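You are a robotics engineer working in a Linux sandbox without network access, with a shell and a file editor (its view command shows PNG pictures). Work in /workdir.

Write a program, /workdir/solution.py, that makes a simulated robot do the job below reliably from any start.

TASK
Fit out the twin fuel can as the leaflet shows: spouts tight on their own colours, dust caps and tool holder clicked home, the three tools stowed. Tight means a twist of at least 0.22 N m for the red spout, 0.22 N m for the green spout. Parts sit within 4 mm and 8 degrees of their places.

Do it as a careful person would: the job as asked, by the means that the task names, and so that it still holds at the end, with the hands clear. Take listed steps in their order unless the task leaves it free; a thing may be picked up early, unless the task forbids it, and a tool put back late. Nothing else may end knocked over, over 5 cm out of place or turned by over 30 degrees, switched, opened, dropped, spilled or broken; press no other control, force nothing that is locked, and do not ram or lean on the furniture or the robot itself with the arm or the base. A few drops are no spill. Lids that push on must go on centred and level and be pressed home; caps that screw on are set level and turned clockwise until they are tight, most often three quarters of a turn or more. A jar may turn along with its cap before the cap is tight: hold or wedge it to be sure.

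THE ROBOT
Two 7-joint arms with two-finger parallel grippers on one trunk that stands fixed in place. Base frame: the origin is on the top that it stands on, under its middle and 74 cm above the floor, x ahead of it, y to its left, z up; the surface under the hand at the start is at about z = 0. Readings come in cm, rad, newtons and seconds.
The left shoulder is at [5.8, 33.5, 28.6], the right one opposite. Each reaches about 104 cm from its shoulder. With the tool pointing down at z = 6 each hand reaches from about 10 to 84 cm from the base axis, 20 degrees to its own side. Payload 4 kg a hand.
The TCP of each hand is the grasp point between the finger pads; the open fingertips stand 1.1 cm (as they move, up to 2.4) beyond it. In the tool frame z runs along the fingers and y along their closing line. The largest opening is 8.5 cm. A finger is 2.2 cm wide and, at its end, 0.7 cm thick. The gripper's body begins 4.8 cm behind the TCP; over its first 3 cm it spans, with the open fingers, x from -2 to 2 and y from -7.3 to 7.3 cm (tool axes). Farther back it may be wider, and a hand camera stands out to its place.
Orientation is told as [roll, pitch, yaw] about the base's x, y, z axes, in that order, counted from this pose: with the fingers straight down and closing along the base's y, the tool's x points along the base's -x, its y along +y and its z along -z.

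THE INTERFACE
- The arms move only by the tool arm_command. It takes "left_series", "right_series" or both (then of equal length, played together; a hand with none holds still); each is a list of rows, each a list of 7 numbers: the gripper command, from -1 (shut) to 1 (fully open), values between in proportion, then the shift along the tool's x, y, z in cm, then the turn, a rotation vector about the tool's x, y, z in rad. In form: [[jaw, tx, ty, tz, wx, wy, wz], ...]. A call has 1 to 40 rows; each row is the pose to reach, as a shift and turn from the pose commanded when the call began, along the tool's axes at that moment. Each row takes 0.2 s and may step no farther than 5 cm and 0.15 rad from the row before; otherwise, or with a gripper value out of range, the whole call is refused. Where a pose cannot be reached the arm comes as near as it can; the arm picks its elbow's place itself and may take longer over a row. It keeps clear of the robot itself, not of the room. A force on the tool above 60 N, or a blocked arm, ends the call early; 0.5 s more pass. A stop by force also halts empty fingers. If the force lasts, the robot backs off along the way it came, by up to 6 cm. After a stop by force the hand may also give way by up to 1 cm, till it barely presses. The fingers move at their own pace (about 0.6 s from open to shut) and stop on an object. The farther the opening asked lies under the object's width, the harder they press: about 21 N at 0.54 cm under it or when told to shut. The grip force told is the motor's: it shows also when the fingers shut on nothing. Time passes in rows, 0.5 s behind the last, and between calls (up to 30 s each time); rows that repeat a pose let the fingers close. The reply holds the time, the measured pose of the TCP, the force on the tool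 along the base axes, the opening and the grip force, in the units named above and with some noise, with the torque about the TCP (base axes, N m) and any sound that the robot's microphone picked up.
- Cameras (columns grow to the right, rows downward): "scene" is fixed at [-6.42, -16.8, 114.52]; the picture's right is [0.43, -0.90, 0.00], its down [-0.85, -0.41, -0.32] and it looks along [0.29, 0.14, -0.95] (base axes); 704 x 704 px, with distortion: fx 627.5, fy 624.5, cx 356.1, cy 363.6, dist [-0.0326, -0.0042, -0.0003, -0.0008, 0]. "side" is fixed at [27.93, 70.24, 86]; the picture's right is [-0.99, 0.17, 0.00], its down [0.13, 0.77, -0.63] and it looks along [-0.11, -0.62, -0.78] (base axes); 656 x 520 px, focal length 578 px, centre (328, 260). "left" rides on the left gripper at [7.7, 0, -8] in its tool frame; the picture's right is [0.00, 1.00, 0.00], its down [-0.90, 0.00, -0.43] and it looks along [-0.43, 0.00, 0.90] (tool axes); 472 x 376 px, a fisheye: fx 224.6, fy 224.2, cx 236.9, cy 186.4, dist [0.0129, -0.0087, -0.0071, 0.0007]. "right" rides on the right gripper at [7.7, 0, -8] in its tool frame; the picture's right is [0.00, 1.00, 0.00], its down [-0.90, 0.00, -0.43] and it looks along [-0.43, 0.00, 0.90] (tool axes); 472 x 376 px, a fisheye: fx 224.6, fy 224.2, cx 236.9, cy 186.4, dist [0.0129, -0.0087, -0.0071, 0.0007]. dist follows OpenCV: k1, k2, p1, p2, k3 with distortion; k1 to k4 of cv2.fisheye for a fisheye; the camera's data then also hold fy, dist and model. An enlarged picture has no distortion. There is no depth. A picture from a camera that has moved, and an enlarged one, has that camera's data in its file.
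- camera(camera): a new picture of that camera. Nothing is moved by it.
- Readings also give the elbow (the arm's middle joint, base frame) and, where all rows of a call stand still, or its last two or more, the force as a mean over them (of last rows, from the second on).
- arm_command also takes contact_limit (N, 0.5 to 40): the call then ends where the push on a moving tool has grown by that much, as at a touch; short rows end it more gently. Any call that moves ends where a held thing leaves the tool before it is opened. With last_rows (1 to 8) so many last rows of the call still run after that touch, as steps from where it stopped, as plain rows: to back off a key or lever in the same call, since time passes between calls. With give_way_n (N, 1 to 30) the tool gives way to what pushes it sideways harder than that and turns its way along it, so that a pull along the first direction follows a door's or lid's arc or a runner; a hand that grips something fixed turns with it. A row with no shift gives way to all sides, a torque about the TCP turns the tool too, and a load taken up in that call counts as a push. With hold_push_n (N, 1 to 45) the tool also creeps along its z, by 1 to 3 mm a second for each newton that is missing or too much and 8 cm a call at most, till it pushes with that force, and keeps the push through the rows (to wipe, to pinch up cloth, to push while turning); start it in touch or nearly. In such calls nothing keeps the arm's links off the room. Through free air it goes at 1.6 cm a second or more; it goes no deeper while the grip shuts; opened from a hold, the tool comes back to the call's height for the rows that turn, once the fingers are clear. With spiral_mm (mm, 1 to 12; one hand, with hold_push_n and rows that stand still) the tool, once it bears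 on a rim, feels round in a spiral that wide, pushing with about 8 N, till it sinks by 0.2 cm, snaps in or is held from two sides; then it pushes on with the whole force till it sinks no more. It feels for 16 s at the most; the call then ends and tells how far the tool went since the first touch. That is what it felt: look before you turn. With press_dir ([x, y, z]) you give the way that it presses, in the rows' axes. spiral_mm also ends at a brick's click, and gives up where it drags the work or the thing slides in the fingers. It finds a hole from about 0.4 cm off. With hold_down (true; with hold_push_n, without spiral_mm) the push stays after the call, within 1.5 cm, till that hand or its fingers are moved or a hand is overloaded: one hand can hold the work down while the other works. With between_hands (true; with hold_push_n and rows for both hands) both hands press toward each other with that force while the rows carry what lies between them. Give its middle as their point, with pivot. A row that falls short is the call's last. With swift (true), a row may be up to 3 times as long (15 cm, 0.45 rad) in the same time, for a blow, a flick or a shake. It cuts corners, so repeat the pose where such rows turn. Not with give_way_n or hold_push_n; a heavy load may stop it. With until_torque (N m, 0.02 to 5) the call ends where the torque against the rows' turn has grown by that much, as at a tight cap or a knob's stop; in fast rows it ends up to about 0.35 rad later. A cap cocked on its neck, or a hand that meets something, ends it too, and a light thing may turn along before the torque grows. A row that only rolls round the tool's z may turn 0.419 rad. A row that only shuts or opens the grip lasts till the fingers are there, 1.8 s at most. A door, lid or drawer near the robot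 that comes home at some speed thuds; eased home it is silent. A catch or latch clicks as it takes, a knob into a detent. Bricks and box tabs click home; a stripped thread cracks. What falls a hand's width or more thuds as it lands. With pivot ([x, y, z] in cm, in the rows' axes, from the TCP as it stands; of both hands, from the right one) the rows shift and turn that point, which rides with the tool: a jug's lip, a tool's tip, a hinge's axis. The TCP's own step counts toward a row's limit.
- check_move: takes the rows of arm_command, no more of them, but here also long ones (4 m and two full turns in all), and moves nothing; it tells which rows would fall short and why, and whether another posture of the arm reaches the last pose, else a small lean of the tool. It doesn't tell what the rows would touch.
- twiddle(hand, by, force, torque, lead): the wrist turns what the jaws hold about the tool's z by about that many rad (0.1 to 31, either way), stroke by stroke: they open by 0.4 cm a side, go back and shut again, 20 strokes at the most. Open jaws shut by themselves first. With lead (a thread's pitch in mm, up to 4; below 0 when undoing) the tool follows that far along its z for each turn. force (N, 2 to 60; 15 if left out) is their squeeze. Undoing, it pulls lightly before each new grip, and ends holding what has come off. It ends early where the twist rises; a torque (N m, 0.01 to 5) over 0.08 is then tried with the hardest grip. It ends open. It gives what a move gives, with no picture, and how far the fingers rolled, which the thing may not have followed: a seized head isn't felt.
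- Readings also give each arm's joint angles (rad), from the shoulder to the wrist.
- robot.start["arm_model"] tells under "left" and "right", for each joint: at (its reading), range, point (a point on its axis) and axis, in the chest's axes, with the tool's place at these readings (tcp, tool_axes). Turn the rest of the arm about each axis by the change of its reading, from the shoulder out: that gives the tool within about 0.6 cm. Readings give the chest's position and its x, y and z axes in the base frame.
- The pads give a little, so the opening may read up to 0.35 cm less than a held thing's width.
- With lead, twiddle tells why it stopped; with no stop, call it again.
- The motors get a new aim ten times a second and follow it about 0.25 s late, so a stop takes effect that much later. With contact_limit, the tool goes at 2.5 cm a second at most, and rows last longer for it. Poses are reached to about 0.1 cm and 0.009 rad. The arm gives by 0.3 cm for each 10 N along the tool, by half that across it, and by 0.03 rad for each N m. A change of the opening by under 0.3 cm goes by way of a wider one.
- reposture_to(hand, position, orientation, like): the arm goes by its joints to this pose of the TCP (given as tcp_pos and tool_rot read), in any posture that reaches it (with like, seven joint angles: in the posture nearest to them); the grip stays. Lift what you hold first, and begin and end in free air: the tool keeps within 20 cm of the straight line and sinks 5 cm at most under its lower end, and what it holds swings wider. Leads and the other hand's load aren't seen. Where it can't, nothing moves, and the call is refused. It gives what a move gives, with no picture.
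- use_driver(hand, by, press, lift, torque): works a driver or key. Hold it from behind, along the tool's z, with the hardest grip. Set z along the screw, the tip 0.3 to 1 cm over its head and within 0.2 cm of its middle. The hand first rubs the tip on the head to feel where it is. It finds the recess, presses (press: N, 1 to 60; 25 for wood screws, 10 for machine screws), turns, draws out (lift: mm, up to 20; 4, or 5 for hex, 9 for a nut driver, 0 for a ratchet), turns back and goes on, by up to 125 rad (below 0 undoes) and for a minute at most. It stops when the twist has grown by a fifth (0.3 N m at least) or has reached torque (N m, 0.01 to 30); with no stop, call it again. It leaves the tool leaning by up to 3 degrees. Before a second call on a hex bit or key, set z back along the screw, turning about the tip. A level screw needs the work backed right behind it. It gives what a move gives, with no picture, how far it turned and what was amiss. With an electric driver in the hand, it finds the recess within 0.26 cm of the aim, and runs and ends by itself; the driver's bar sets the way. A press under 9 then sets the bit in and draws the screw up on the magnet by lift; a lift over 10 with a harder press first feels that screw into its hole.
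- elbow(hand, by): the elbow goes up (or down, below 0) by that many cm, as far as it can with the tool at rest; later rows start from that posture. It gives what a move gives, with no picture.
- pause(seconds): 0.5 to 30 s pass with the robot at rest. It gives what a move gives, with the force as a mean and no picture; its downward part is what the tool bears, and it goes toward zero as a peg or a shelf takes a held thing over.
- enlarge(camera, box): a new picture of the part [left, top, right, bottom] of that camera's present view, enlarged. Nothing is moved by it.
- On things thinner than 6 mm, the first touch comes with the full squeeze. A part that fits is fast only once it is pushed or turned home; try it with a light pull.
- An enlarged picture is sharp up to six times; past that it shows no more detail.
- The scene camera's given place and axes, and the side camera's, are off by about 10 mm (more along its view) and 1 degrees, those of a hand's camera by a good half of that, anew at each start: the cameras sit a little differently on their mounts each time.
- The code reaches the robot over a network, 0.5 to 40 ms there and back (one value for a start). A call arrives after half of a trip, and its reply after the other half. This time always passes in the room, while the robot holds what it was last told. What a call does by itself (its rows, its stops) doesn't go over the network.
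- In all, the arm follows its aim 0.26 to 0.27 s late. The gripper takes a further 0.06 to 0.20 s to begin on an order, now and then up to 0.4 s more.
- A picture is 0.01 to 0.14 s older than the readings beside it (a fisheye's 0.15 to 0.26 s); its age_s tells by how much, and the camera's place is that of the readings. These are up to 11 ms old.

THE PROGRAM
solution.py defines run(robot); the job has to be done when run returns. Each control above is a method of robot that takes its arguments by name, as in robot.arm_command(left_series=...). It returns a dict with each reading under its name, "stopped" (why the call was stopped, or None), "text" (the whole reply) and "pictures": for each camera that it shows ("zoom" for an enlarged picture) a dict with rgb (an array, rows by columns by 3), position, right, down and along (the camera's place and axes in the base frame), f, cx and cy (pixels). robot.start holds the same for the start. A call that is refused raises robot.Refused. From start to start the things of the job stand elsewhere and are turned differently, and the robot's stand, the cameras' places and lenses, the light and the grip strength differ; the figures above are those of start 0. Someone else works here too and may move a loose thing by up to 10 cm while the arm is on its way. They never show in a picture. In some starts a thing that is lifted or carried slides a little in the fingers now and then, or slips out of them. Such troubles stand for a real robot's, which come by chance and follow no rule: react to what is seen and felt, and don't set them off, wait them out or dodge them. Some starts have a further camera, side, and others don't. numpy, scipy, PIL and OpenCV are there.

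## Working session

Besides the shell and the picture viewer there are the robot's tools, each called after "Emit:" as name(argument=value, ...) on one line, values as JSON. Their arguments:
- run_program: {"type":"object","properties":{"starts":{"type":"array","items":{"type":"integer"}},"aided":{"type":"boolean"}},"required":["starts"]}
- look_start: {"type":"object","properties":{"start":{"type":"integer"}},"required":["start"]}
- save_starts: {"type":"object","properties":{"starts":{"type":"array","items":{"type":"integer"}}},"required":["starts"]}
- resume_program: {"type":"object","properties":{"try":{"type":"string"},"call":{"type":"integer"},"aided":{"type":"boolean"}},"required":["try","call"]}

Start 0 reads:
clock: 0.0
left_tcp_pos: [42.25, 18.16, 33.46]
left_tool_rot: [0.0, 0.0, 0.002]
left_contact_force: [0.2, -0.1, 0.5]
left_torque: [0.02, -0.01, 0.0]
left_finger_gap: 8.5
left_grasp_force: 0.1
left_joint angles: [-0.384, 0.368, -1.094, 1.524, 0.328, 1.449, 2.417]
left_elbow: [19.05, 39.43, 67.91]
right_tcp_pos: [40.88, -21.07, 36.45]
right_tool_rot: [0.0, -0.002, 0.0]
right_contact_force: [0.2, -0.1, -0.6]
right_torque: [-0.01, 0.0, -0.01]
right_finger_gap: 8.52
right_grasp_force: 0.1
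right_joint angles: [-0.592, 0.353, -1.288, 1.504, 0.339, 1.536, 2.45]
right_elbow: [16.94, -41.65, 68.29]
chest position: [-0.02, -0.01, 28.58]
chest axes: [[1.0, 0.0004, 0.0], [-0.0004, 1.0, 0.0], [0.0, 0.0, 1.0]]
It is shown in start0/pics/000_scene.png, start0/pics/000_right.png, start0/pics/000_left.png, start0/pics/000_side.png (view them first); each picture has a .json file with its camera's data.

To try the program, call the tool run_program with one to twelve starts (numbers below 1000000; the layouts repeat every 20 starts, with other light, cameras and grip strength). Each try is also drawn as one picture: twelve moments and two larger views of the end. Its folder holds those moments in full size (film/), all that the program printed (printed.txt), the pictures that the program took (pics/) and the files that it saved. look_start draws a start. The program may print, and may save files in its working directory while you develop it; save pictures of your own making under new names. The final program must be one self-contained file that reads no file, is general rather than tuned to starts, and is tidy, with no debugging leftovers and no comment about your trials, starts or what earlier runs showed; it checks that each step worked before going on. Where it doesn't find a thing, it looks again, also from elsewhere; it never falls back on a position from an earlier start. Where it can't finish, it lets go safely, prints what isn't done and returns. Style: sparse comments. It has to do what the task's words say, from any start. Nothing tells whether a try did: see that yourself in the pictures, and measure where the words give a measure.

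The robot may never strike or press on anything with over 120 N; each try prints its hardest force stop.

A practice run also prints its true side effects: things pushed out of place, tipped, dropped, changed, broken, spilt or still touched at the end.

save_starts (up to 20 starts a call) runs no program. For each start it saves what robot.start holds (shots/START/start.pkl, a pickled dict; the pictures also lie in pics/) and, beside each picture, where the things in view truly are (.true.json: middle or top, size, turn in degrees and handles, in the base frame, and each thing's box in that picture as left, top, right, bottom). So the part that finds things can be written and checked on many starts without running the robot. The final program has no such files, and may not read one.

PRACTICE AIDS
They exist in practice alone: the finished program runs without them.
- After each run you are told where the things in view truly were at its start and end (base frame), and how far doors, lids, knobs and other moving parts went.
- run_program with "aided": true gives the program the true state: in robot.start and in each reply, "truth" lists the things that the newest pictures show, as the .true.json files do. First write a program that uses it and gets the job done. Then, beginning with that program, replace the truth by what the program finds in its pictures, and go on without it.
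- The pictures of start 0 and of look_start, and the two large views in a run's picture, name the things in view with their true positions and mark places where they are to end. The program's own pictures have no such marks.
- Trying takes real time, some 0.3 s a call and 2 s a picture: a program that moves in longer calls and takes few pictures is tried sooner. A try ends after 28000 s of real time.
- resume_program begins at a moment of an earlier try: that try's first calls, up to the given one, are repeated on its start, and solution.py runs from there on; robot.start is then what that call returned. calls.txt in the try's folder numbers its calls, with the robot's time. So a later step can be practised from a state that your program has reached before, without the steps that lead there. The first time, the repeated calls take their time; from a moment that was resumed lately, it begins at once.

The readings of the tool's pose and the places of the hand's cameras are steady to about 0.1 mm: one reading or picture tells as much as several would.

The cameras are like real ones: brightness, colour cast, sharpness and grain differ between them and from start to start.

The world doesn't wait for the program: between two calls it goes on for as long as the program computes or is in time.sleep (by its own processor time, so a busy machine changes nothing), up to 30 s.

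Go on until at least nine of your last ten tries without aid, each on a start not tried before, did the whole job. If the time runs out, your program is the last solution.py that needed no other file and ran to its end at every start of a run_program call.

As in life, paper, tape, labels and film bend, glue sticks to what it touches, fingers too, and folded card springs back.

```bash
cd /workdir; ls -laR . | head -60; nproc; free -g; python3 -c "import numpy, scipy, cv2, PIL; print(numpy.__version__, scipy.__version__, cv2.__version__, PIL.__version__)"; python3 --version; cat start0/pics/*.json
```

```text
.:
total 16
drwxr-xr-x  4 agent agent 4096 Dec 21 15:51 .
drwxr-xr-x 22 root  root  4096 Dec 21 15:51 ..
drwxr-xr-x  2 agent agent 4096 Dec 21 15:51 pics
drwxr-xr-x  3 agent agent 4096 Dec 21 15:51 start0

./pics:
total 8
drwxr-xr-x 2 agent agent 4096 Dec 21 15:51 .
drwxr-xr-x 4 agent agent 4096 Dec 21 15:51 ..

./start0:
total 12
drwxr-xr-x 3 agent agent 4096 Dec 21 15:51 .
drwxr-xr-x 4 agent agent 4096 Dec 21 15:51 ..
drwxr-xr-x 2 agent agent 4096 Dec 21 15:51 pics

./start0/pics:
total 1588
drwxr-xr-x 2 agent agent   4096 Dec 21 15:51 .
drwxr-xr-x 3 agent agent   4096 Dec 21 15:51 ..
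-rw-r--r-- 1 agent agent    267 Jan  1  1970 000_left.json
-rw-r--r-- 1 agent agent 243366 Jan  1  1970 000_left.png
-rw-r--r-- 1 agent agent    272 Jan  1  1970 000_right.json
-rw-r--r-- 1 agent agent 251554 Jan  1  1970 000_right.png
-rw-r--r-- 1 agent agent    276 Jan  1  1970 000_scene.json
-rw-r--r-- 1 agent agent 644856 Jan  1  1970 000_scene.png
-rw-r--r-- 1 agent agent    193 Jan  1  1970 000_side.json
-rw-r--r-- 1 agent agent 453267 Jan  1  1970 000_side.png
2
               total        used        free      shared  buff/cache   available
Mem:               3           0           3           0           0           3
Swap:              0           0           0
2.3.5 1.16.1 4.12.0 12.3.0
Python 3.13.15
{"position": [34.48, 18.1, 41.5], "right": [-0.0013, 1.0, -0.0018], "down": [0.9021, 0.002, 0.4314], "along": [0.4314, -0.001, -0.9021], "f": 224.6, "cx": 236.9, "cy": 186.4, "fy": 224.2, "dist": [0.0129, -0.0087, -0.0071, 0.0007], "model": "fisheye", "age_s": 0.256}{"position": [33.19, -21.12, 44.46], "right": [-0.0011, 1.0, -0.0012], "down": [0.9017, 0.0015, 0.4323], "along": [0.4323, -0.0006, -0.9017], "f": 224.6, "cx": 236.9, "cy": 186.4, "fy": 224.2, "dist": [0.0129, -0.0087, -0.0071, 0.0007], "model": "fisheye", "age_s": 0.169}{"position": [-6.42, -16.8, 114.52], "right": [0.4346, -0.9006, 0.0], "down": [-0.853, -0.4116, -0.3211], "along": [0.2892, 0.1395, -0.9471], "f": 627.5, "cx": 356.1, "cy": 363.6, "fy": 624.5, "dist": [-0.0326, -0.0042, -0.0003, -0.0008, 0], "model": "radial", "age_s": 0.044}{"position": [27.93, 70.24, 86.0], "right": [-0.9854, 0.1702, 0.0], "down": [0.1323, 0.7656, -0.6295], "along": [-0.1072, -0.6204, -0.777], "f": 577.8, "cx": 328.0, "cy": 260.0, "age_s": 0.051}
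```

View /workdir/start0/pics/000_scene.png

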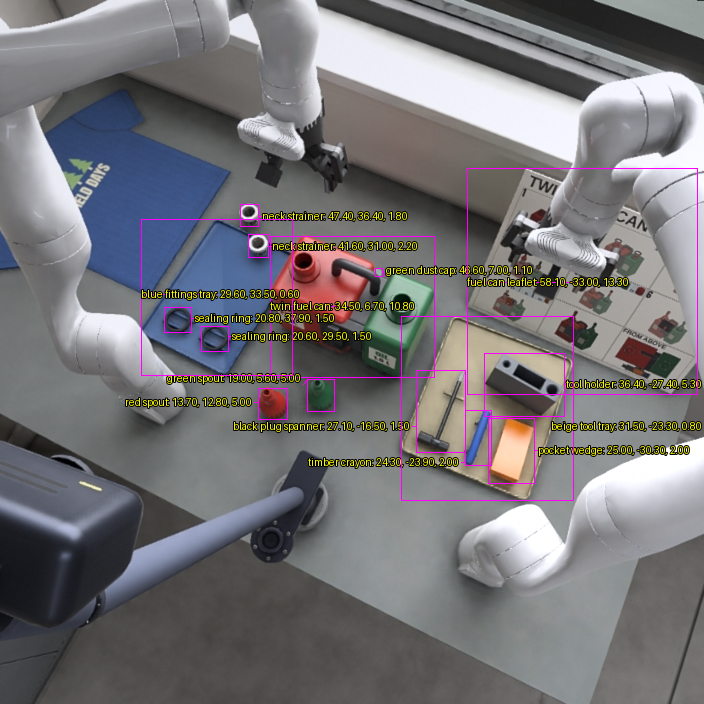

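View /workdir/start0/pics/000_right.png

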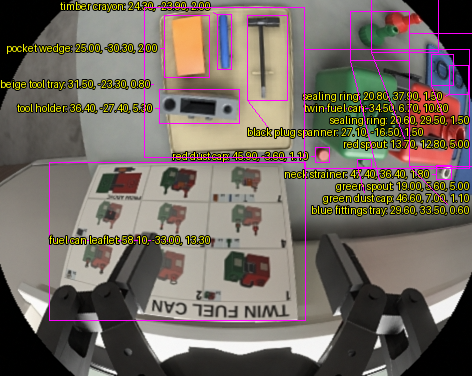

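View /workdir/start0/pics/000_left.png

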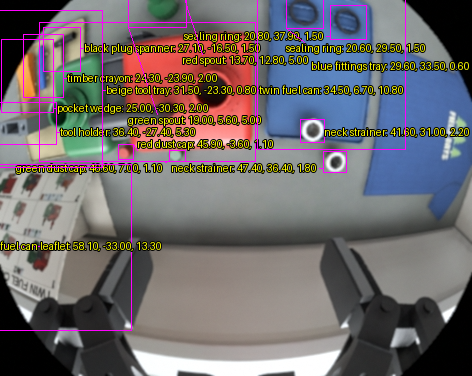

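View /workdir/start0/pics/000_side.png

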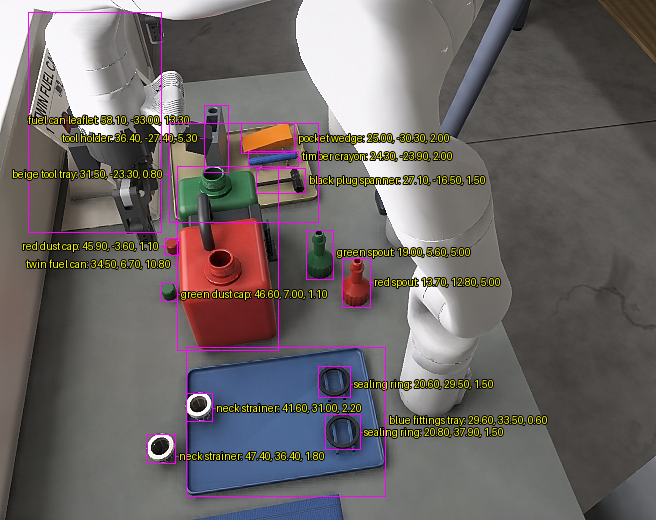

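Emit:
save_starts(starts=[0,1,2,3,4,5,6,7,8,9,10,11,12,13,14,15,16,17,18,19])

```text
shots/0: start.pkl, pics/000_scene.true.json, pics/000_right.true.json, pics/000_left.true.json, pics/000_side.true.json
shots/1: start.pkl, pics/000_scene.true.json, pics/000_right.true.json, pics/000_left.true.json, pics/000_side.true.json
shots/2: start.pkl, pics/000_scene.true.json, pics/000_right.true.json, pics/000_left.true.json, pics/000_side.true.json
shots/3: start.pkl, pics/000_scene.true.json, pics/000_right.true.json, pics/000_left.true.json, pics/000_side.true.json
shots/4: start.pkl, pics/000_scene.true.json, pics/000_right.true.json, pics/000_left.true.json, pics/000_side.true.json
shots/5: start.pkl, pics/000_scene.true.json, pics/000_right.true.json, pics/000_left.true.json, pics/000_side.true.json
shots/6: start.pkl, pics/000_scene.true.json, pics/000_right.true.json, pics/000_left.true.json, pics/000_side.true.json
shots/7: start.pkl, pics/000_scene.true.json, pics/000_right.true.json, pics/000_left.true.json, pics/000_side.true.json
shots/8: start.pkl, pics/000_scene.true.json, pics/000_right.true.json, pics/000_left.true.json, pics/000_side.true.json
shots/9: start.pkl, pics/000_scene.true.json, pics/000_right.true.json, pics/000_left.true.json, pics/000_side.true.json
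shots/10: start.pkl, pics/000_scene.true.json, pics/000_right.true.json, pics/000_left.true.json, pics/000_side.true.json
shots/11: start.pkl, pics/000_scene.true.json, pics/000_right.true.json, pics/000_left.true.json, pics/000_side.true.json
shots/12: start.pkl, pics/000_scene.true.json, pics/000_right.true.json, pics/000_left.true.json, pics/000_side.true.json
shots/13: start.pkl, pics/000_scene.true.json, pics/000_right.true.json, pics/000_left.true.json, pics/000_side.true.json
shots/14: start.pkl, pics/000_scene.true.json, pics/000_right.true.json, pics/000_left.true.json, pics/000_side.true.json
shots/15: start.pkl, pics/000_scene.true.json, pics/000_right.true.json, pics/000_left.true.json, pics/000_side.true.json
shots/16: start.pkl, pics/000_scene.true.json, pics/000_right.true.json, pics/000_left.true.json, pics/000_side.true.json
shots/17: start.pkl, pics/000_scene.true.json, pics/000_right.true.json, pics/000_left.true.json, pics/000_side.true.json
shots/18: start.pkl, pics/000_scene.true.json, pics/000_right.true.json, pics/000_left.true.json, pics/000_side.true.json
shots/19: start.pkl, pics/000_scene.true.json, pics/000_right.true.json, pics/000_left.true.json, pics/000_side.true.json
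```

```bash
cd /workdir; ls -R shots | head -40; cat shots/0/pics/*scene*.true.json; pip list 2>/dev/null
```

```text
shots:
0
1
10
11
12
13
14
15
16
17
18
19
2
3
4
5
6
7
8
9

shots/0:
pics
start.pkl

shots/0/pics:
000_left.json
000_left.png
000_left.true.json
000_right.json
000_right.png
000_right.true.json
000_scene.json
000_scene.png
000_scene.true.json
000_side.json
000_side.png
000_side.true.json

{"time_s": 0.0, "things": [{"name": "twin fuel can", "centre": [34.5, 6.7, 10.8], "size": [26.6, 15.4, 21.6], "yaw": -89.0, "tilt": 0, "foot_top_z": [0.0, 21.6], "box": [270, 236, 434, 377]}, {"name": "sealing ring", "centre": [20.8, 37.9, 1.5], "size": [5.2, 5.2, 0.6], "yaw": -91.0, "tilt": 0, "foot_top_z": [1.2, 1.8], "box": [164, 307, 191, 332]}, {"name": "neck strainer", "centre": [47.4, 36.4, 1.8], "size": [3.8, 3.8, 3.6], "yaw": -81.0, "tilt": 0, "foot_top_z": [0.0, 3.6], "box": [240, 204, 258, 226]}, {"name": "sealing ring", "centre": [20.6, 29.5, 1.5], "size": [5.2, 5.2, 0.6], "yaw": -91.0, "tilt": 0, "foot_top_z": [1.2, 1.8], "box": [201, 326, 228, 351]}, {"name": "neck strainer", "centre": [41.6, 31.0, 2.2], "size": [3.8, 3.8, 3.6], "yaw": 103.0, "tilt": 0, "foot_top_z": [0.4, 4.0], "box": [248, 234, 268, 257]}, {"name": "pocket wedge", "centre": [25.0, -30.3, 2.0], "size": [5.2, 2.2, 11.0], "yaw": -87.0, "tilt": 84, "foot_top_z": [0.3, 3.7], "box": [488, 418, 534, 483]}, {"name": "timber crayon", "centre": [24.3, -23.9, 2.0], "size": [1.6, 1.6, 10.5], "yaw": -87.0, "tilt": 90, "foot_top_z": [1.0, 2.9], "box": [465, 410, 491, 465]}, {"name": "black plug spanner", "centre": [27.1, -16.5, 1.5], "size": [5.8, 2.2, 16.1], "yaw": -87.0, "tilt": 90, "foot_top_z": [0.2, 2.8], "box": [416, 370, 465, 452]}, {"name": "red spout", "centre": [13.7, 12.8, 5.0], "size": [5.0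, 5.0, 10.0], "yaw": -86.0, "tilt": 0, "foot_top_z": [0.0, 10.0], "box": [258, 388, 287, 419]}, {"name": "red dust cap", "centre": [45.9, -3.6, 1.1], "size": [2.5, 2.5, 2.2], "yaw": -90.0, "tilt": 0, "foot_top_z": [0.0, 2.2]}, {"name": "green spout", "centre": [19.0, 5.6, 5.0], "size": [5.0, 5.0, 10.0], "yaw": 79.0, "tilt": 0, "foot_top_z": [0.0, 10.0], "box": [307, 379, 334, 411]}, {"name": "green dust cap", "centre": [46.6, 7.0, 1.1], "size": [2.5, 2.5, 2.2], "yaw": -110.0, "tilt": 0, "foot_top_z": [0.0, 2.2], "box": [375, 268, 382, 276]}, {"name": "tool holder", "centre": [36.4, -27.4, 5.3], "size": [12.0, 4.1, 9.8], "yaw": -96.0, "tilt": 0, "foot_top_z": [0.4, 10.2], "box": [484, 353, 564, 416]}, {"name": "fuel can leaflet", "centre": [58.1, -33.0, 13.3], "size": [42.0, 19.3, 26.5], "yaw": -90.0, "tilt": 0, "foot_top_z": [0.0, 26.5], "box": [467, 168, 697, 394]}, {"name": "beige tool tray", "centre": [31.5, -23.3, 0.8], "size": [24.6, 29.0, 1.6], "yaw": -87.0, "tilt": 0, "foot_top_z": [0.0, 1.6], "box": [401, 316, 573, 500]}, {"name": "blue fittings tray", "centre": [29.6, 33.5, 0.6], "size": [20.0, 29.0, 1.2], "yaw": -91.0, "tilt": 0, "foot_top_z": [0.0, 1.2], "box": [141, 219, 292, 375]}]}
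```

```bash
cd /workdir; cat > /tmp/a.py <<'E'
import json,pickle,glob
d=pickle.load(open('shots/0/start.pkl','rb'))
for k,v in d.items():
    if k=='pictures':
        for c,p in v.items(): print(c,{a:(b if a!='rgb' else b.shape) for a,b in p.items()})
    else: print(k,repr(v))
for s in range(20):
    T={}
    for f in glob.glob(f'shots/{s}/pics/*.true.json'):
        for t in json.load(open(f))['things']:
            T[(t['name'],tuple(t['centre']))]=t
    print('---',s)
    for k in sorted(T):
        t=T[k]; print('  ',t['name'],t['centre'],t['size'],t['yaw'],t['tilt'],t['foot_top_z'], [ (a,b) for a,b in t.items() if a not in ('name','centre','size','yaw','tilt','foot_top_z','box')])
E
python3 /tmp/a.py > /tmp/a.txt; head -c 14000 /tmp/a.txt
```

```text
stopped None
text 'clock: 0.0\nleft_tcp_pos: [42.25, 18.16, 33.46]\nleft_tool_rot: [0.0, 0.0, 0.002]\nleft_contact_force: [0.2, -0.1, 0.5]\nleft_torque: [0.02, -0.01, 0.0]\nleft_finger_gap: 8.5\nleft_grasp_force: 0.1\nleft_joint angles: [-0.384, 0.368, -1.094, 1.524, 0.328, 1.449, 2.417]\nleft_elbow: [19.05, 39.43, 67.91]\nright_tcp_pos: [40.88, -21.07, 36.45]\nright_tool_rot: [0.0, -0.002, 0.0]\nright_contact_force: [0.2, -0.1, -0.6]\nright_torque: [-0.01, 0.0, -0.01]\nright_finger_gap: 8.52\nright_grasp_force: 0.1\nright_joint angles: [-0.592, 0.353, -1.288, 1.504, 0.339, 1.536, 2.45]\nright_elbow: [16.94, -41.65, 68.29]\nchest position: [-0.02, -0.01, 28.58]\nchest axes: [[1.0, 0.0004, 0.0], [-0.0004, 1.0, 0.0], [0.0, 0.0, 1.0]]'
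clock 0.0
left_tcp_pos [42.25, 18.16, 33.46]
left_tool_rot [0.0, 0.0, 0.002]
left_contact_force [0.2, -0.1, 0.5]
left_torque [0.02, -0.01, 0.0]
left_finger_gap 8.5
left_grasp_force 0.1
left_joint angles [-0.384, 0.368, -1.094, 1.524, 0.328, 1.449, 2.417]
left_elbow [19.05, 39.43, 67.91]
right_tcp_pos [40.88, -21.07, 36.45]
right_tool_rot [0.0, -0.002, 0.0]
right_contact_force [0.2, -0.1, -0.6]
right_torque [-0.01, 0.0, -0.01]
right_finger_gap 8.52
right_grasp_force 0.1
right_joint angles [-0.592, 0.353, -1.288, 1.504, 0.339, 1.536, 2.45]
right_elbow [16.94, -41.65, 68.29]
chest position [-0.02, -0.01, 28.58]
chest axes [[1.0, 0.0004, 0.0], [-0.0004, 1.0, 0.0], [0.0, 0.0, 1.0]]
scene {'position': array([ -6.42, -16.8 , 114.52]), 'right': array([ 0.4346, -0.9006,  0.    ]), 'down': array([-0.853 , -0.4116, -0.3211]), 'along': array([ 0.2892,  0.1395, -0.9471]), 'f': 627.5, 'cx': 356.1, 'cy': 363.6, 'fy': 624.5, 'dist': array([-0.0326, -0.0042, -0.0003, -0.0008,  0.    ]), 'model': 'radial', 'age_s': 0.044, 'rgb': (704, 704, 3)}
right {'position': array([ 33.19, -21.12,  44.46]), 'right': array([-0.0011,  1.    , -0.0012]), 'down': array([0.9017, 0.0015, 0.4323]), 'along': array([ 4.323e-01, -6.000e-04, -9.017e-01]), 'f': 224.6, 'cx': 236.9, 'cy': 186.4, 'fy': 224.2, 'dist': array([ 0.0129, -0.0087, -0.0071,  0.0007]), 'model': 'fisheye', 'age_s': 0.169, 'rgb': (376, 472, 3)}
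left {'position': array([34.48, 18.1 , 41.5 ]), 'right': array([-0.0013,  1.    , -0.0018]), 'down': array([0.9021, 0.002 , 0.4314]), 'along': array([ 0.4314, -0.001 , -0.9021]), 'f': 224.6, 'cx': 236.9, 'cy': 186.4, 'fy': 224.2, 'dist': array([ 0.0129, -0.0087, -0.0071,  0.0007]), 'model': 'fisheye', 'age_s': 0.256, 'rgb': (376, 472, 3)}
side {'position': array([27.93, 70.24, 86.  ]), 'right': array([-0.9854,  0.1702,  0.    ]), 'down': array([ 0.1323,  0.7656, -0.6295]), 'along': array([-0.1072, -0.6204, -0.777 ]), 'f': 577.8, 'cx': 328.0, 'cy': 260.0, 'age_s': 0.051, 'rgb': (520, 656, 3)}
arm_model {'left': {'at': [-0.38327, 0.36896, -1.09397, 1.52402, 0.32882, 1.44845, 2.41798], 'range': [[-3.05433, 3.05433], [-2.19911, 2.19911], [-3.05433, 3.05433], [0.03491, 2.53073], [-3.05433, 3.05433], [-2.04204, 2.04204], [-3.05433, 3.05433]], 'point': [[6.0, 33.0, -12.83], [5.8, 33.5, 0.0], [12.6, 36.93, 19.63], [19.25, 39.3, 39.45], [34.38, 25.14, 37.12], [42.25, 18.17, 35.83], [42.25, 18.15, 19.09]], 'axis': [[0.0, 0.0, -1.0], [-0.374, 0.9274, 0.0], [0.3345, 0.1349, 0.9327], [0.5969, 0.7356, -0.3204], [0.7441, -0.6569, -0.1217], [0.6618, 0.7497, 0.0001], [0.0003, -0.0001, -1.0]], 'slides': [False, False, False, False, False, False, False], 'tcp': [42.25, 18.15, 4.88], 'tool_axes': [[-1.0, -0.0005, -0.0003], [-0.0005, 1.0, -0.0001], [0.0003, -0.0001, -1.0]]}, 'right': {'at': [-0.59219, 0.35256, -1.28823, 1.50535, 0.33842, 1.53519, 2.45114], 'range': [[-3.05433, 3.05433], [-2.19911, 2.19911], [-3.05433, 3.05433], [0.03491, 2.53073], [-3.05433, 3.05433], [-2.04204, 2.04204], [-3.05433, 3.05433]], 'point': [[6.0, -33.0, -12.83], [5.7, -33.45, 0.0], [11.37, -38.03, 19.75], [17.02, -41.62, 39.7], [32.7, -27.87, 39.19], [40.85, -21.12, 38.83], [40.85, -21.09, 22.08]], 'axis': [[0.0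, 0.0, 1.0], [0.5581, 0.8297, 0.0], [-0.2865, 0.1927, -0.9385], [-0.5923, 0.7343, 0.3316], [-0.7702, -0.6368, 0.0346], [-0.6372, 0.7707, -0.0002], [-0.0009, -0.0005, 1.0]], 'slides': [False, False, False, False, False, False, False], 'tcp': [40.86, -21.09, 7.88], 'tool_axes': [[-1.0, -0.0004, -0.0009], [-0.0004, 1.0, 0.0005], [0.0009, 0.0005, -1.0]]}}
--- 0
   beige tool tray [31.5, -23.3, 0.8] [24.6, 29.0, 1.6] -87.0 0 [0.0, 1.6] []
   black plug spanner [27.1, -16.5, 1.5] [5.8, 2.2, 16.1] -87.0 90 [0.2, 2.8] []
   blue fittings tray [29.6, 33.5, 0.6] [20.0, 29.0, 1.2] -91.0 0 [0.0, 1.2] []
   fuel can leaflet [58.1, -33.0, 13.3] [42.0, 19.3, 26.5] -90.0 0 [0.0, 26.5] []
   green dust cap [46.6, 7.0, 1.1] [2.5, 2.5, 2.2] -110.0 0 [0.0, 2.2] []
   green spout [19.0, 5.6, 5.0] [5.0, 5.0, 10.0] 79.0 0 [0.0, 10.0] []
   neck strainer [41.6, 31.0, 2.2] [3.8, 3.8, 3.6] 103.0 0 [0.4, 4.0] []
   neck strainer [47.4, 36.4, 1.8] [3.8, 3.8, 3.6] -81.0 0 [0.0, 3.6] []
   pocket wedge [25.0, -30.3, 2.0] [5.2, 2.2, 11.0] -87.0 84 [0.3, 3.7] []
   red dust cap [45.9, -3.6, 1.1] [2.5, 2.5, 2.2] -90.0 0 [0.0, 2.2] []
   red spout [13.7, 12.8, 5.0] [5.0, 5.0, 10.0] -86.0 0 [0.0, 10.0] []
   sealing ring [20.6, 29.5, 1.5] [5.2, 5.2, 0.6] -91.0 0 [1.2, 1.8] []
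   sealing ring [20.8, 37.9, 1.5] [5.2, 5.2, 0.6] -91.0 0 [1.2, 1.8] []
   timber crayon [24.3, -23.9, 2.0] [1.6, 1.6, 10.5] -87.0 90 [1.0, 2.9] []
   tool holder [36.4, -27.4, 5.3] [12.0, 4.1, 9.8] -96.0 0 [0.4, 10.2] []
   twin fuel can [34.5, 6.7, 10.8] [26.6, 15.4, 21.6] -89.0 0 [0.0, 21.6] []
--- 1
   beige tool tray [36.6, -29.5, 0.8] [24.6, 29.0, 1.6] -90.0 0 [0.0, 1.6] []
   black plug spanner [32.5, -22.4, 1.5] [5.8, 2.2, 16.1] -90.0 90 [0.2, 2.8] []
   blue fittings tray [36.6, 27.5, 0.6] [20.0, 29.0, 1.2] -90.0 0 [0.0, 1.2] []
   fuel can leaflet [63.1, -38.0, 13.3] [42.0, 19.3, 26.5] -90.0 0 [0.0, 26.5] []
   green dust cap [62.0, 22.5, 1.1] [2.5, 2.5, 2.2] -113.0 0 [0.0, 2.2] []
   green spout [55.4, 37.3, 5.0] [5.0, 5.0, 10.0] 6.0 0 [0.0, 10.0] []
   neck strainer [16.8, 34.3, 1.8] [3.8, 3.8, 3.6] -44.0 0 [0.0, 3.6] []
   neck strainer [45.3, 19.9, 2.2] [3.8, 3.8, 3.6] 120.0 0 [0.4, 4.0] []
   pocket wedge [29.7, -36.1, 2.0] [5.2, 2.2, 11.0] -90.0 84 [0.3, 3.7] []
   red dust cap [47.5, 35.2, 1.5] [2.5, 2.5, 2.2] 123.0 0 [0.4, 2.6] []
   red spout [58.5, 7.7, 5.0] [5.0, 5.0, 10.0] -163.0 0 [0.0, 10.0] []
   sealing ring [27.7, 23.3, 1.5] [5.2, 5.2, 0.6] -90.0 0 [1.2, 1.8] []
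   sealing ring [27.7, 31.7, 1.5] [5.2, 5.2, 0.6] -90.0 0 [1.2, 1.8] []
   timber crayon [29.4, -29.7, 2.0] [1.6, 1.6, 10.5] -90.0 90 [1.0, 2.9] []
   tool holder [46.6, -30.9, 5.3] [12.0, 4.1, 9.8] -90.0 0 [0.4, 10.2] []
   twin fuel can [32.9, 1.1, 10.8] [26.6, 15.4, 21.6] 30.0 0 [0.0, 21.6] []
--- 2
   beige tool tray [36.6, -27.8, 0.8] [24.6, 29.0, 1.6] -92.0 0 [0.0, 1.6] []
   black plug spanner [32.8, -20.6, 1.5] [5.8, 2.2, 16.1] -92.0 90 [0.2, 2.8] []
   blue fittings tray [36.6, 27.5, 0.6] [20.0, 29.0, 1.2] -90.0 0 [0.0, 1.2] []
   green dust cap [53.3, 26.2, 1.1] [2.5, 2.5, 2.2] 57.0 0 [0.0, 2.2] []
   green spout [22.4, 10.7, 5.0] [5.0, 5.0, 10.0] -122.0 0 [0.0, 10.0] []
   neck strainer [18.3, 28.0, 1.8] [3.8, 3.8, 3.6] -173.0 0 [0.0, 3.6] []
   neck strainer [55.5, 35.1, 1.8] [3.8, 3.8, 3.6] -80.0 0 [0.0, 3.6] []
   pocket wedge [29.5, -34.2, 2.0] [5.2, 2.2, 11.0] -92.0 84 [0.3, 3.7] []
   red dust cap [50.8, 15.8, 1.1] [2.5, 2.5, 2.2] -104.0 0 [0.0, 2.2] []
   red spout [46.2, 28.8, 5.4] [5.0, 5.0, 10.0] 97.0 0 [0.4, 10.4] []
   sealing ring [27.7, 23.3, 1.5] [5.2, 5.2, 0.6] -90.0 0 [1.2, 1.8] []
   sealing ring [27.7, 31.7, 1.5] [5.2, 5.2, 0.6] -90.0 0 [1.2, 1.8] []
   timber crayon [29.4, -27.8, 2.0] [1.6, 1.6, 10.5] -92.0 90 [1.0, 2.9] []
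   tool holder [46.6, -29.6, 5.3] [12.0, 4.1, 9.8] -92.0 0 [0.4, 10.2] []
   twin fuel can [45.5, 2.6, 10.8] [26.6, 15.4, 21.6] 175.0 0 [0.0, 21.6] []
--- 3
   black plug spanner [22.5, -23.1, 1.5] [5.8, 2.2, 16.1] -88.0 90 [0.2, 2.8] []
   blue fittings tray [26.6, 27.5, 0.6] [20.0, 29.0, 1.2] -90.0 0 [0.0, 1.2] []
   fuel can leaflet [53.1, -38.0, 13.3] [42.0, 19.3, 26.5] -90.0 0 [0.0, 26.5] []
   green dust cap [26.5, 24.4, 1.5] [2.5, 2.5, 2.2] 111.0 0 [0.4, 2.6] []
   green spout [15.2, 12.1, 5.0] [5.0, 5.0, 10.0] -7.0 0 [0.0, 10.0] []
   neck strainer [16.7, -11.7, 1.8] [3.8, 3.8, 3.6] 52.0 0 [0.0, 3.6] []
   neck strainer [17.6, 5.6, 1.8] [3.8, 3.8, 3.6] 176.0 0 [0.0, 3.6] []
   pocket wedge [20.2, -36.8, 2.0] [5.2, 2.2, 11.0] -88.0 84 [0.3, 3.7] []
   red dust cap [35.0, 38.8, 1.1] [2.5, 2.5, 2.2] -101.0 0 [0.0, 2.2] []
   red spout [26.4, 34.7, 5.4] [5.0, 5.0, 10.0] 137.0 0 [0.4, 10.4] []
   sealing ring [17.7, 23.3, 1.5] [5.2, 5.2, 0.6] -90.0 0 [1.2, 1.8] []
   sealing ring [17.7, 31.7, 1.5] [5.2, 5.2, 0.6] -90.0 0 [1.2, 1.8] []
   timber crayon [19.6, -30.4, 2.0] [1.6, 1.6, 10.5] -88.0 90 [1.0, 2.9] []
   tool holder [37.6, -27.9, 5.3] [12.0, 4.1, 9.8] -107.0 0 [0.4, 10.2] []
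   twin fuel can [34.1, 0.3, 10.8] [26.6, 15.4, 21.6] 115.0 0 [0.0, 21.6] []
--- 4
   beige tool tray [26.8, -30.2, 0.8] [24.6, 29.0, 1.6] -91.0 0 [0.0, 1.6] []
   black plug spanner [22.8, -23.1, 1.5] [5.8, 2.2, 16.1] -91.0 90 [0.2, 2.8] []
   blue fittings tray [26.6, 27.5, 0.6] [20.0, 29.0, 1.2] -90.0 0 [0.0, 1.2] []
   fuel can leaflet [52.9, -36.0, 13.3] [42.0, 19.3, 26.5] -91.0 0 [0.0, 26.5] []
   green dust cap [43.7, -8.3, 1.1] [2.5, 2.5, 2.2] -51.0 0 [0.0, 2.2] []
   green spout [9.3, 10.9, 5.0] [5.0, 5.0, 10.0] 114.0 0 [0.0, 10.0] []
   neck strainer [25.5, 25.1, 2.2] [3.8, 3.8, 3.6] -80.0 0 [0.4, 4.0] []
   neck strainer [43.1, 13.6, 1.8] [3.8, 3.8, 3.6] 43.0 0 [0.0, 3.6] []
   pocket wedge [19.8, -36.7, 2.0] [5.2, 2.2, 11.0] -91.0 84 [0.3, 3.7] []
   red dust cap [37.6, 33.1, 1.5] [2.5, 2.5, 2.2] 167.0 0 [0.4, 2.6] []
   red spout [51.7, 23.7, 5.0] [5.0, 5.0, 10.0] 33.0 0 [0.0, 10.0] []
   sealing ring [17.7, 23.3, 1.5] [5.2, 5.2, 0.6] -90.0 0 [1.2, 1.8] []
   sealing ring [17.7, 31.7, 1.5] [5.2, 5.2, 0.6] -90.0 0 [1.2, 1.8] []
   timber crayon [19.5, -30.3, 2.0] [1.6, 1.6, 10.5] -91.0 90 [1.0, 2.9] []
   tool holder [31.5, -35.5, 5.3] [12.0, 4.1, 9.8] 87.0 0 [0.4, 10.2] []
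   twin fuel can [25.2, -0.9, 10.8] [26.6, 15.4, 21.6] 97.0 0 [0.0, 21.6] []
--- 5
   beige tool tray [36.6, -19.5, 0.8] [24.6, 29.0, 1.6] -90.0 0 [0.0, 1.6] []
   black plug spanner [32.6, -12.4, 1.5] [5.8, 2.2, 16.1] -90.0 90 [0.2, 2.8] []
   blue fittings tray [36.6, 37.5, 0.6] [20.0, 29.0, 1.2] -90.0 0 [0.0, 1.2] []
   green dust cap [56.4, 13.4, 1.1] [2.5, 2.5, 2.2] -153.0 0 [0.0, 2.2] []
   green spout [65.1, 35.6, 5.0] [5.0, 5.0, 10.0] -104.0 0 [0.0, 10.0] []
   neck strainer [34.5, 38.2, 2.2] [3.8, 3.8, 3.6] 73.0 0 [0.4, 4.0] []
   neck strainer [56.8, 40.6, 1.8] [3.8, 3.8, 3.6] 18.0 0 [0.0, 3.6] []
   pocket wedge [29.7, -26.1, 2.0] [5.2, 2.2, 11.0] -90.0 84 [0.3, 3.7] []
   red dust cap [22.2, 32.3, 1.6] [2.5, 2.5, 2.2] -90.0 0 [0.5, 2.7] []
   red spout [43.0, 41.6, 5.4] [5.0, 5.0, 10.0] 162.0 0 [0.4, 10.4] []
   sealing ring [27.7, 33.3, 1.5] [5.2, 5.2, 0.6] -90.0 0 [1.2, 1.8] []
   sealing ring [27.7, 41.7, 1.5] [5.2, 5.2, 0.6] -90.0 0 [1.2, 1.8] []
   timber crayon [29.4, -19.7, 2.0] [1.6, 1.6, 10.5] -90.0 90 [1.0, 2.9] []
   tool holder [45.1, -24.8, 5.3] [12.0, 4.1, 9.8] -116.0 0 [0.4, 10.2] []
   twin fuel can [23.6, 11.0, 10.8] [26.6, 15.4, 21.6] 33.0 0 [0.0, 21.6] []
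--- 6
   beige tool tray [31.7, -34.5, 0.8] [24.6, 29.0, 1.6] -89.0 0 [0.0, 1.6] []
   black plug spanner [27.6, -27.5, 1.5] [5.8, 2.2, 16.1] -89.0 90 [0.2, 2.8] []
   blue fittings tray [31.6, 22.5, 0.6] [20.0, 29.0, 1.2] -90.0 0 [0.0, 1.2] []
   fuel can leaflet [58.1, -43.0, 13.3] [42.0, 19.3, 26.5] -90.0 0 [0.0, 26.5] []
   green dust cap [47.8, 6.4, 1.1] [2.5, 2.5, 2.2] 63.0 0 [0.0, 2.2] []
   green spout [16.7, 6.2, 5.0] [5.0, 5.0, 10.0] -127.0 0 [0.0, 10.0] []
   neck strainer [7.2, 22.9, 1.8] [3.8, 3.8, 3.6] -52.0 0 [0.0, 3.6] []
   neck strainer [29.0, 6.1, 1.8] [3.8, 3.8, 3.6] -93.0 0 [0.0, 3.6] []
   pocket wedge [24.9, -41.2, 2.0] [5.2, 2.2, 11.0] -89.0 84 [0.3, 3.7] []
   red dust cap [50.3, 28.7, 1.1] [2.5, 2.5, 2.2] -78.0 0 [0.0, 2.2] []
   red spout [49.2, 21.1, 5.0] [5.0, 5.0, 10.0] 29.0 0 [0.0, 10.0] []
   sealing ring [22.7, 18.3, 1.5] [5.2, 5.2, 0.6] -90.0 0 [1.2, 1.8] []
   sealing ring [22.7, 26.7, 1.5] [5.2, 5.2, 0.6] -90.0 0 [1.2, 1.8] []
   timber crayon [24.5, -34.8, 2.0] [1.6, 1.6, 10.5] -89.0 90 [1.0, 2.9] []
   tool holder [38.5, -37.8, 5.3] [12.0, 4.1, 9.8] -179.0 0 [0.4, 10.2] []
   twin fuel can [49.2, -9.5, 10.8] [26.6, 15.4, 21.6] -15.0 0 [0.0, 21.6] []
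--- 7
   beige tool tray [31.6, -24.5, 0.8] [24.6, 29.0, 1.6] -90.0 0 [0.0, 1.6] []
   black plug spanner [27.5, -17.4, 1.5] [5.8, 2.2, 16.1] -90.0 90 [0.2, 2.8] []
   blue fittings tray [28.9, 33.3, 0.6] [20.0, 29.0, 1.2] -85.0 0 [0.0, 1.2] []
   fuel can leaflet [57.4, -32.1, 13.3] [42.0, 19.3, 26.5] -90.0 0 [0.0, 26.5] []
   green dust cap [13.2, 14.6, 1.1] [2.5, 2.5, 2.2] 110.0 0 [0.0, 2.2] []
   green spout [24.6, 0.2, 5.0] [5.0, 5.0, 10.0] 146.0 0 [0.0, 10.0] []
   neck strainer [36.0, 40.1, 2.2] [3.8, 3.8, 3.6] -166.0 0 [0.4, 4.0] []
   neck strainer [50.2, 26.9, 1.8] [3.8, 3.8, 3.6] -19.0 0 [0.0, 3.6] []
   pocket wedge [24.7, -31.1, 2.0] [5.2, 2.2, 11.0] -90.0 84 [0.3, 3.7] []
   red dust cap [33.7, 0.9, 1.1] [2.5, 2.5, 2.2] -88.0 0 [0.0, 2.2] []
   red spout [49.1, 35.7, 5.0] [5.0, 5.0, 10.0] 24.0 0 [0.0, 10.0] []
   sealing ring [19.7, 36.8, 1.5] [5.2, 5.2, 0.6] -85.0 0 [1.2, 1.8] []
   sealing ring [20.4, 28.4, 1.5] [5.2, 5.2, 0.6] -85.0 0 [1.2, 1.8] []
   timber crayon [24.4, -24.7, 2.0] [1.6, 1.6, 10.5] -90.0 90 [1.0, 2.9] []
   tool holder [41.6, -25.9, 5.3] [12.0, 4.1, 9.8] -90.0 0 [0.4, 10.2] []
   twin fuel can [50.9, 4.4, 10.8] [26.6, 15.4, 21.6] -90.0 0 [0.0, 21.6] []
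--- 8
   beige tool tray [36.6, -19.5, 0.8] [24.6, 29.0, 1.6] -90.0 0 [0.0, 1.6] []
   black plug spanner [32.6, -12.4, 1.5] [5.8, 2.2, 16.1] -90.0 90 [0.2, 2.8] []
   blue fittings tray [36.6, 37.5, 0.6] [20.0, 29.0, 1.2] -90.0 0 [0.0, 1.2] []
   fuel can leaflet [63.1, -28.0, 13.3] [4
```

```bash
cd /workdir; cat > /tmp/m.py <<'E'
from PIL import Image
for g in range(2):
    M=Image.new('RGB',(4*500,3*440))
    for i in range(10):
        s=g*10+i
        im=Image.open(f'shots/{s}/pics/000_scene.png')
        im=im.resize((500,500)).crop((0,30,500,470))
        M.paste(im,((i%4)*500,(i//4)*440))
    M.save(f'/tmp/m{g}.png')
E
python3 /tmp/m.py
```

```text
(no output)
```

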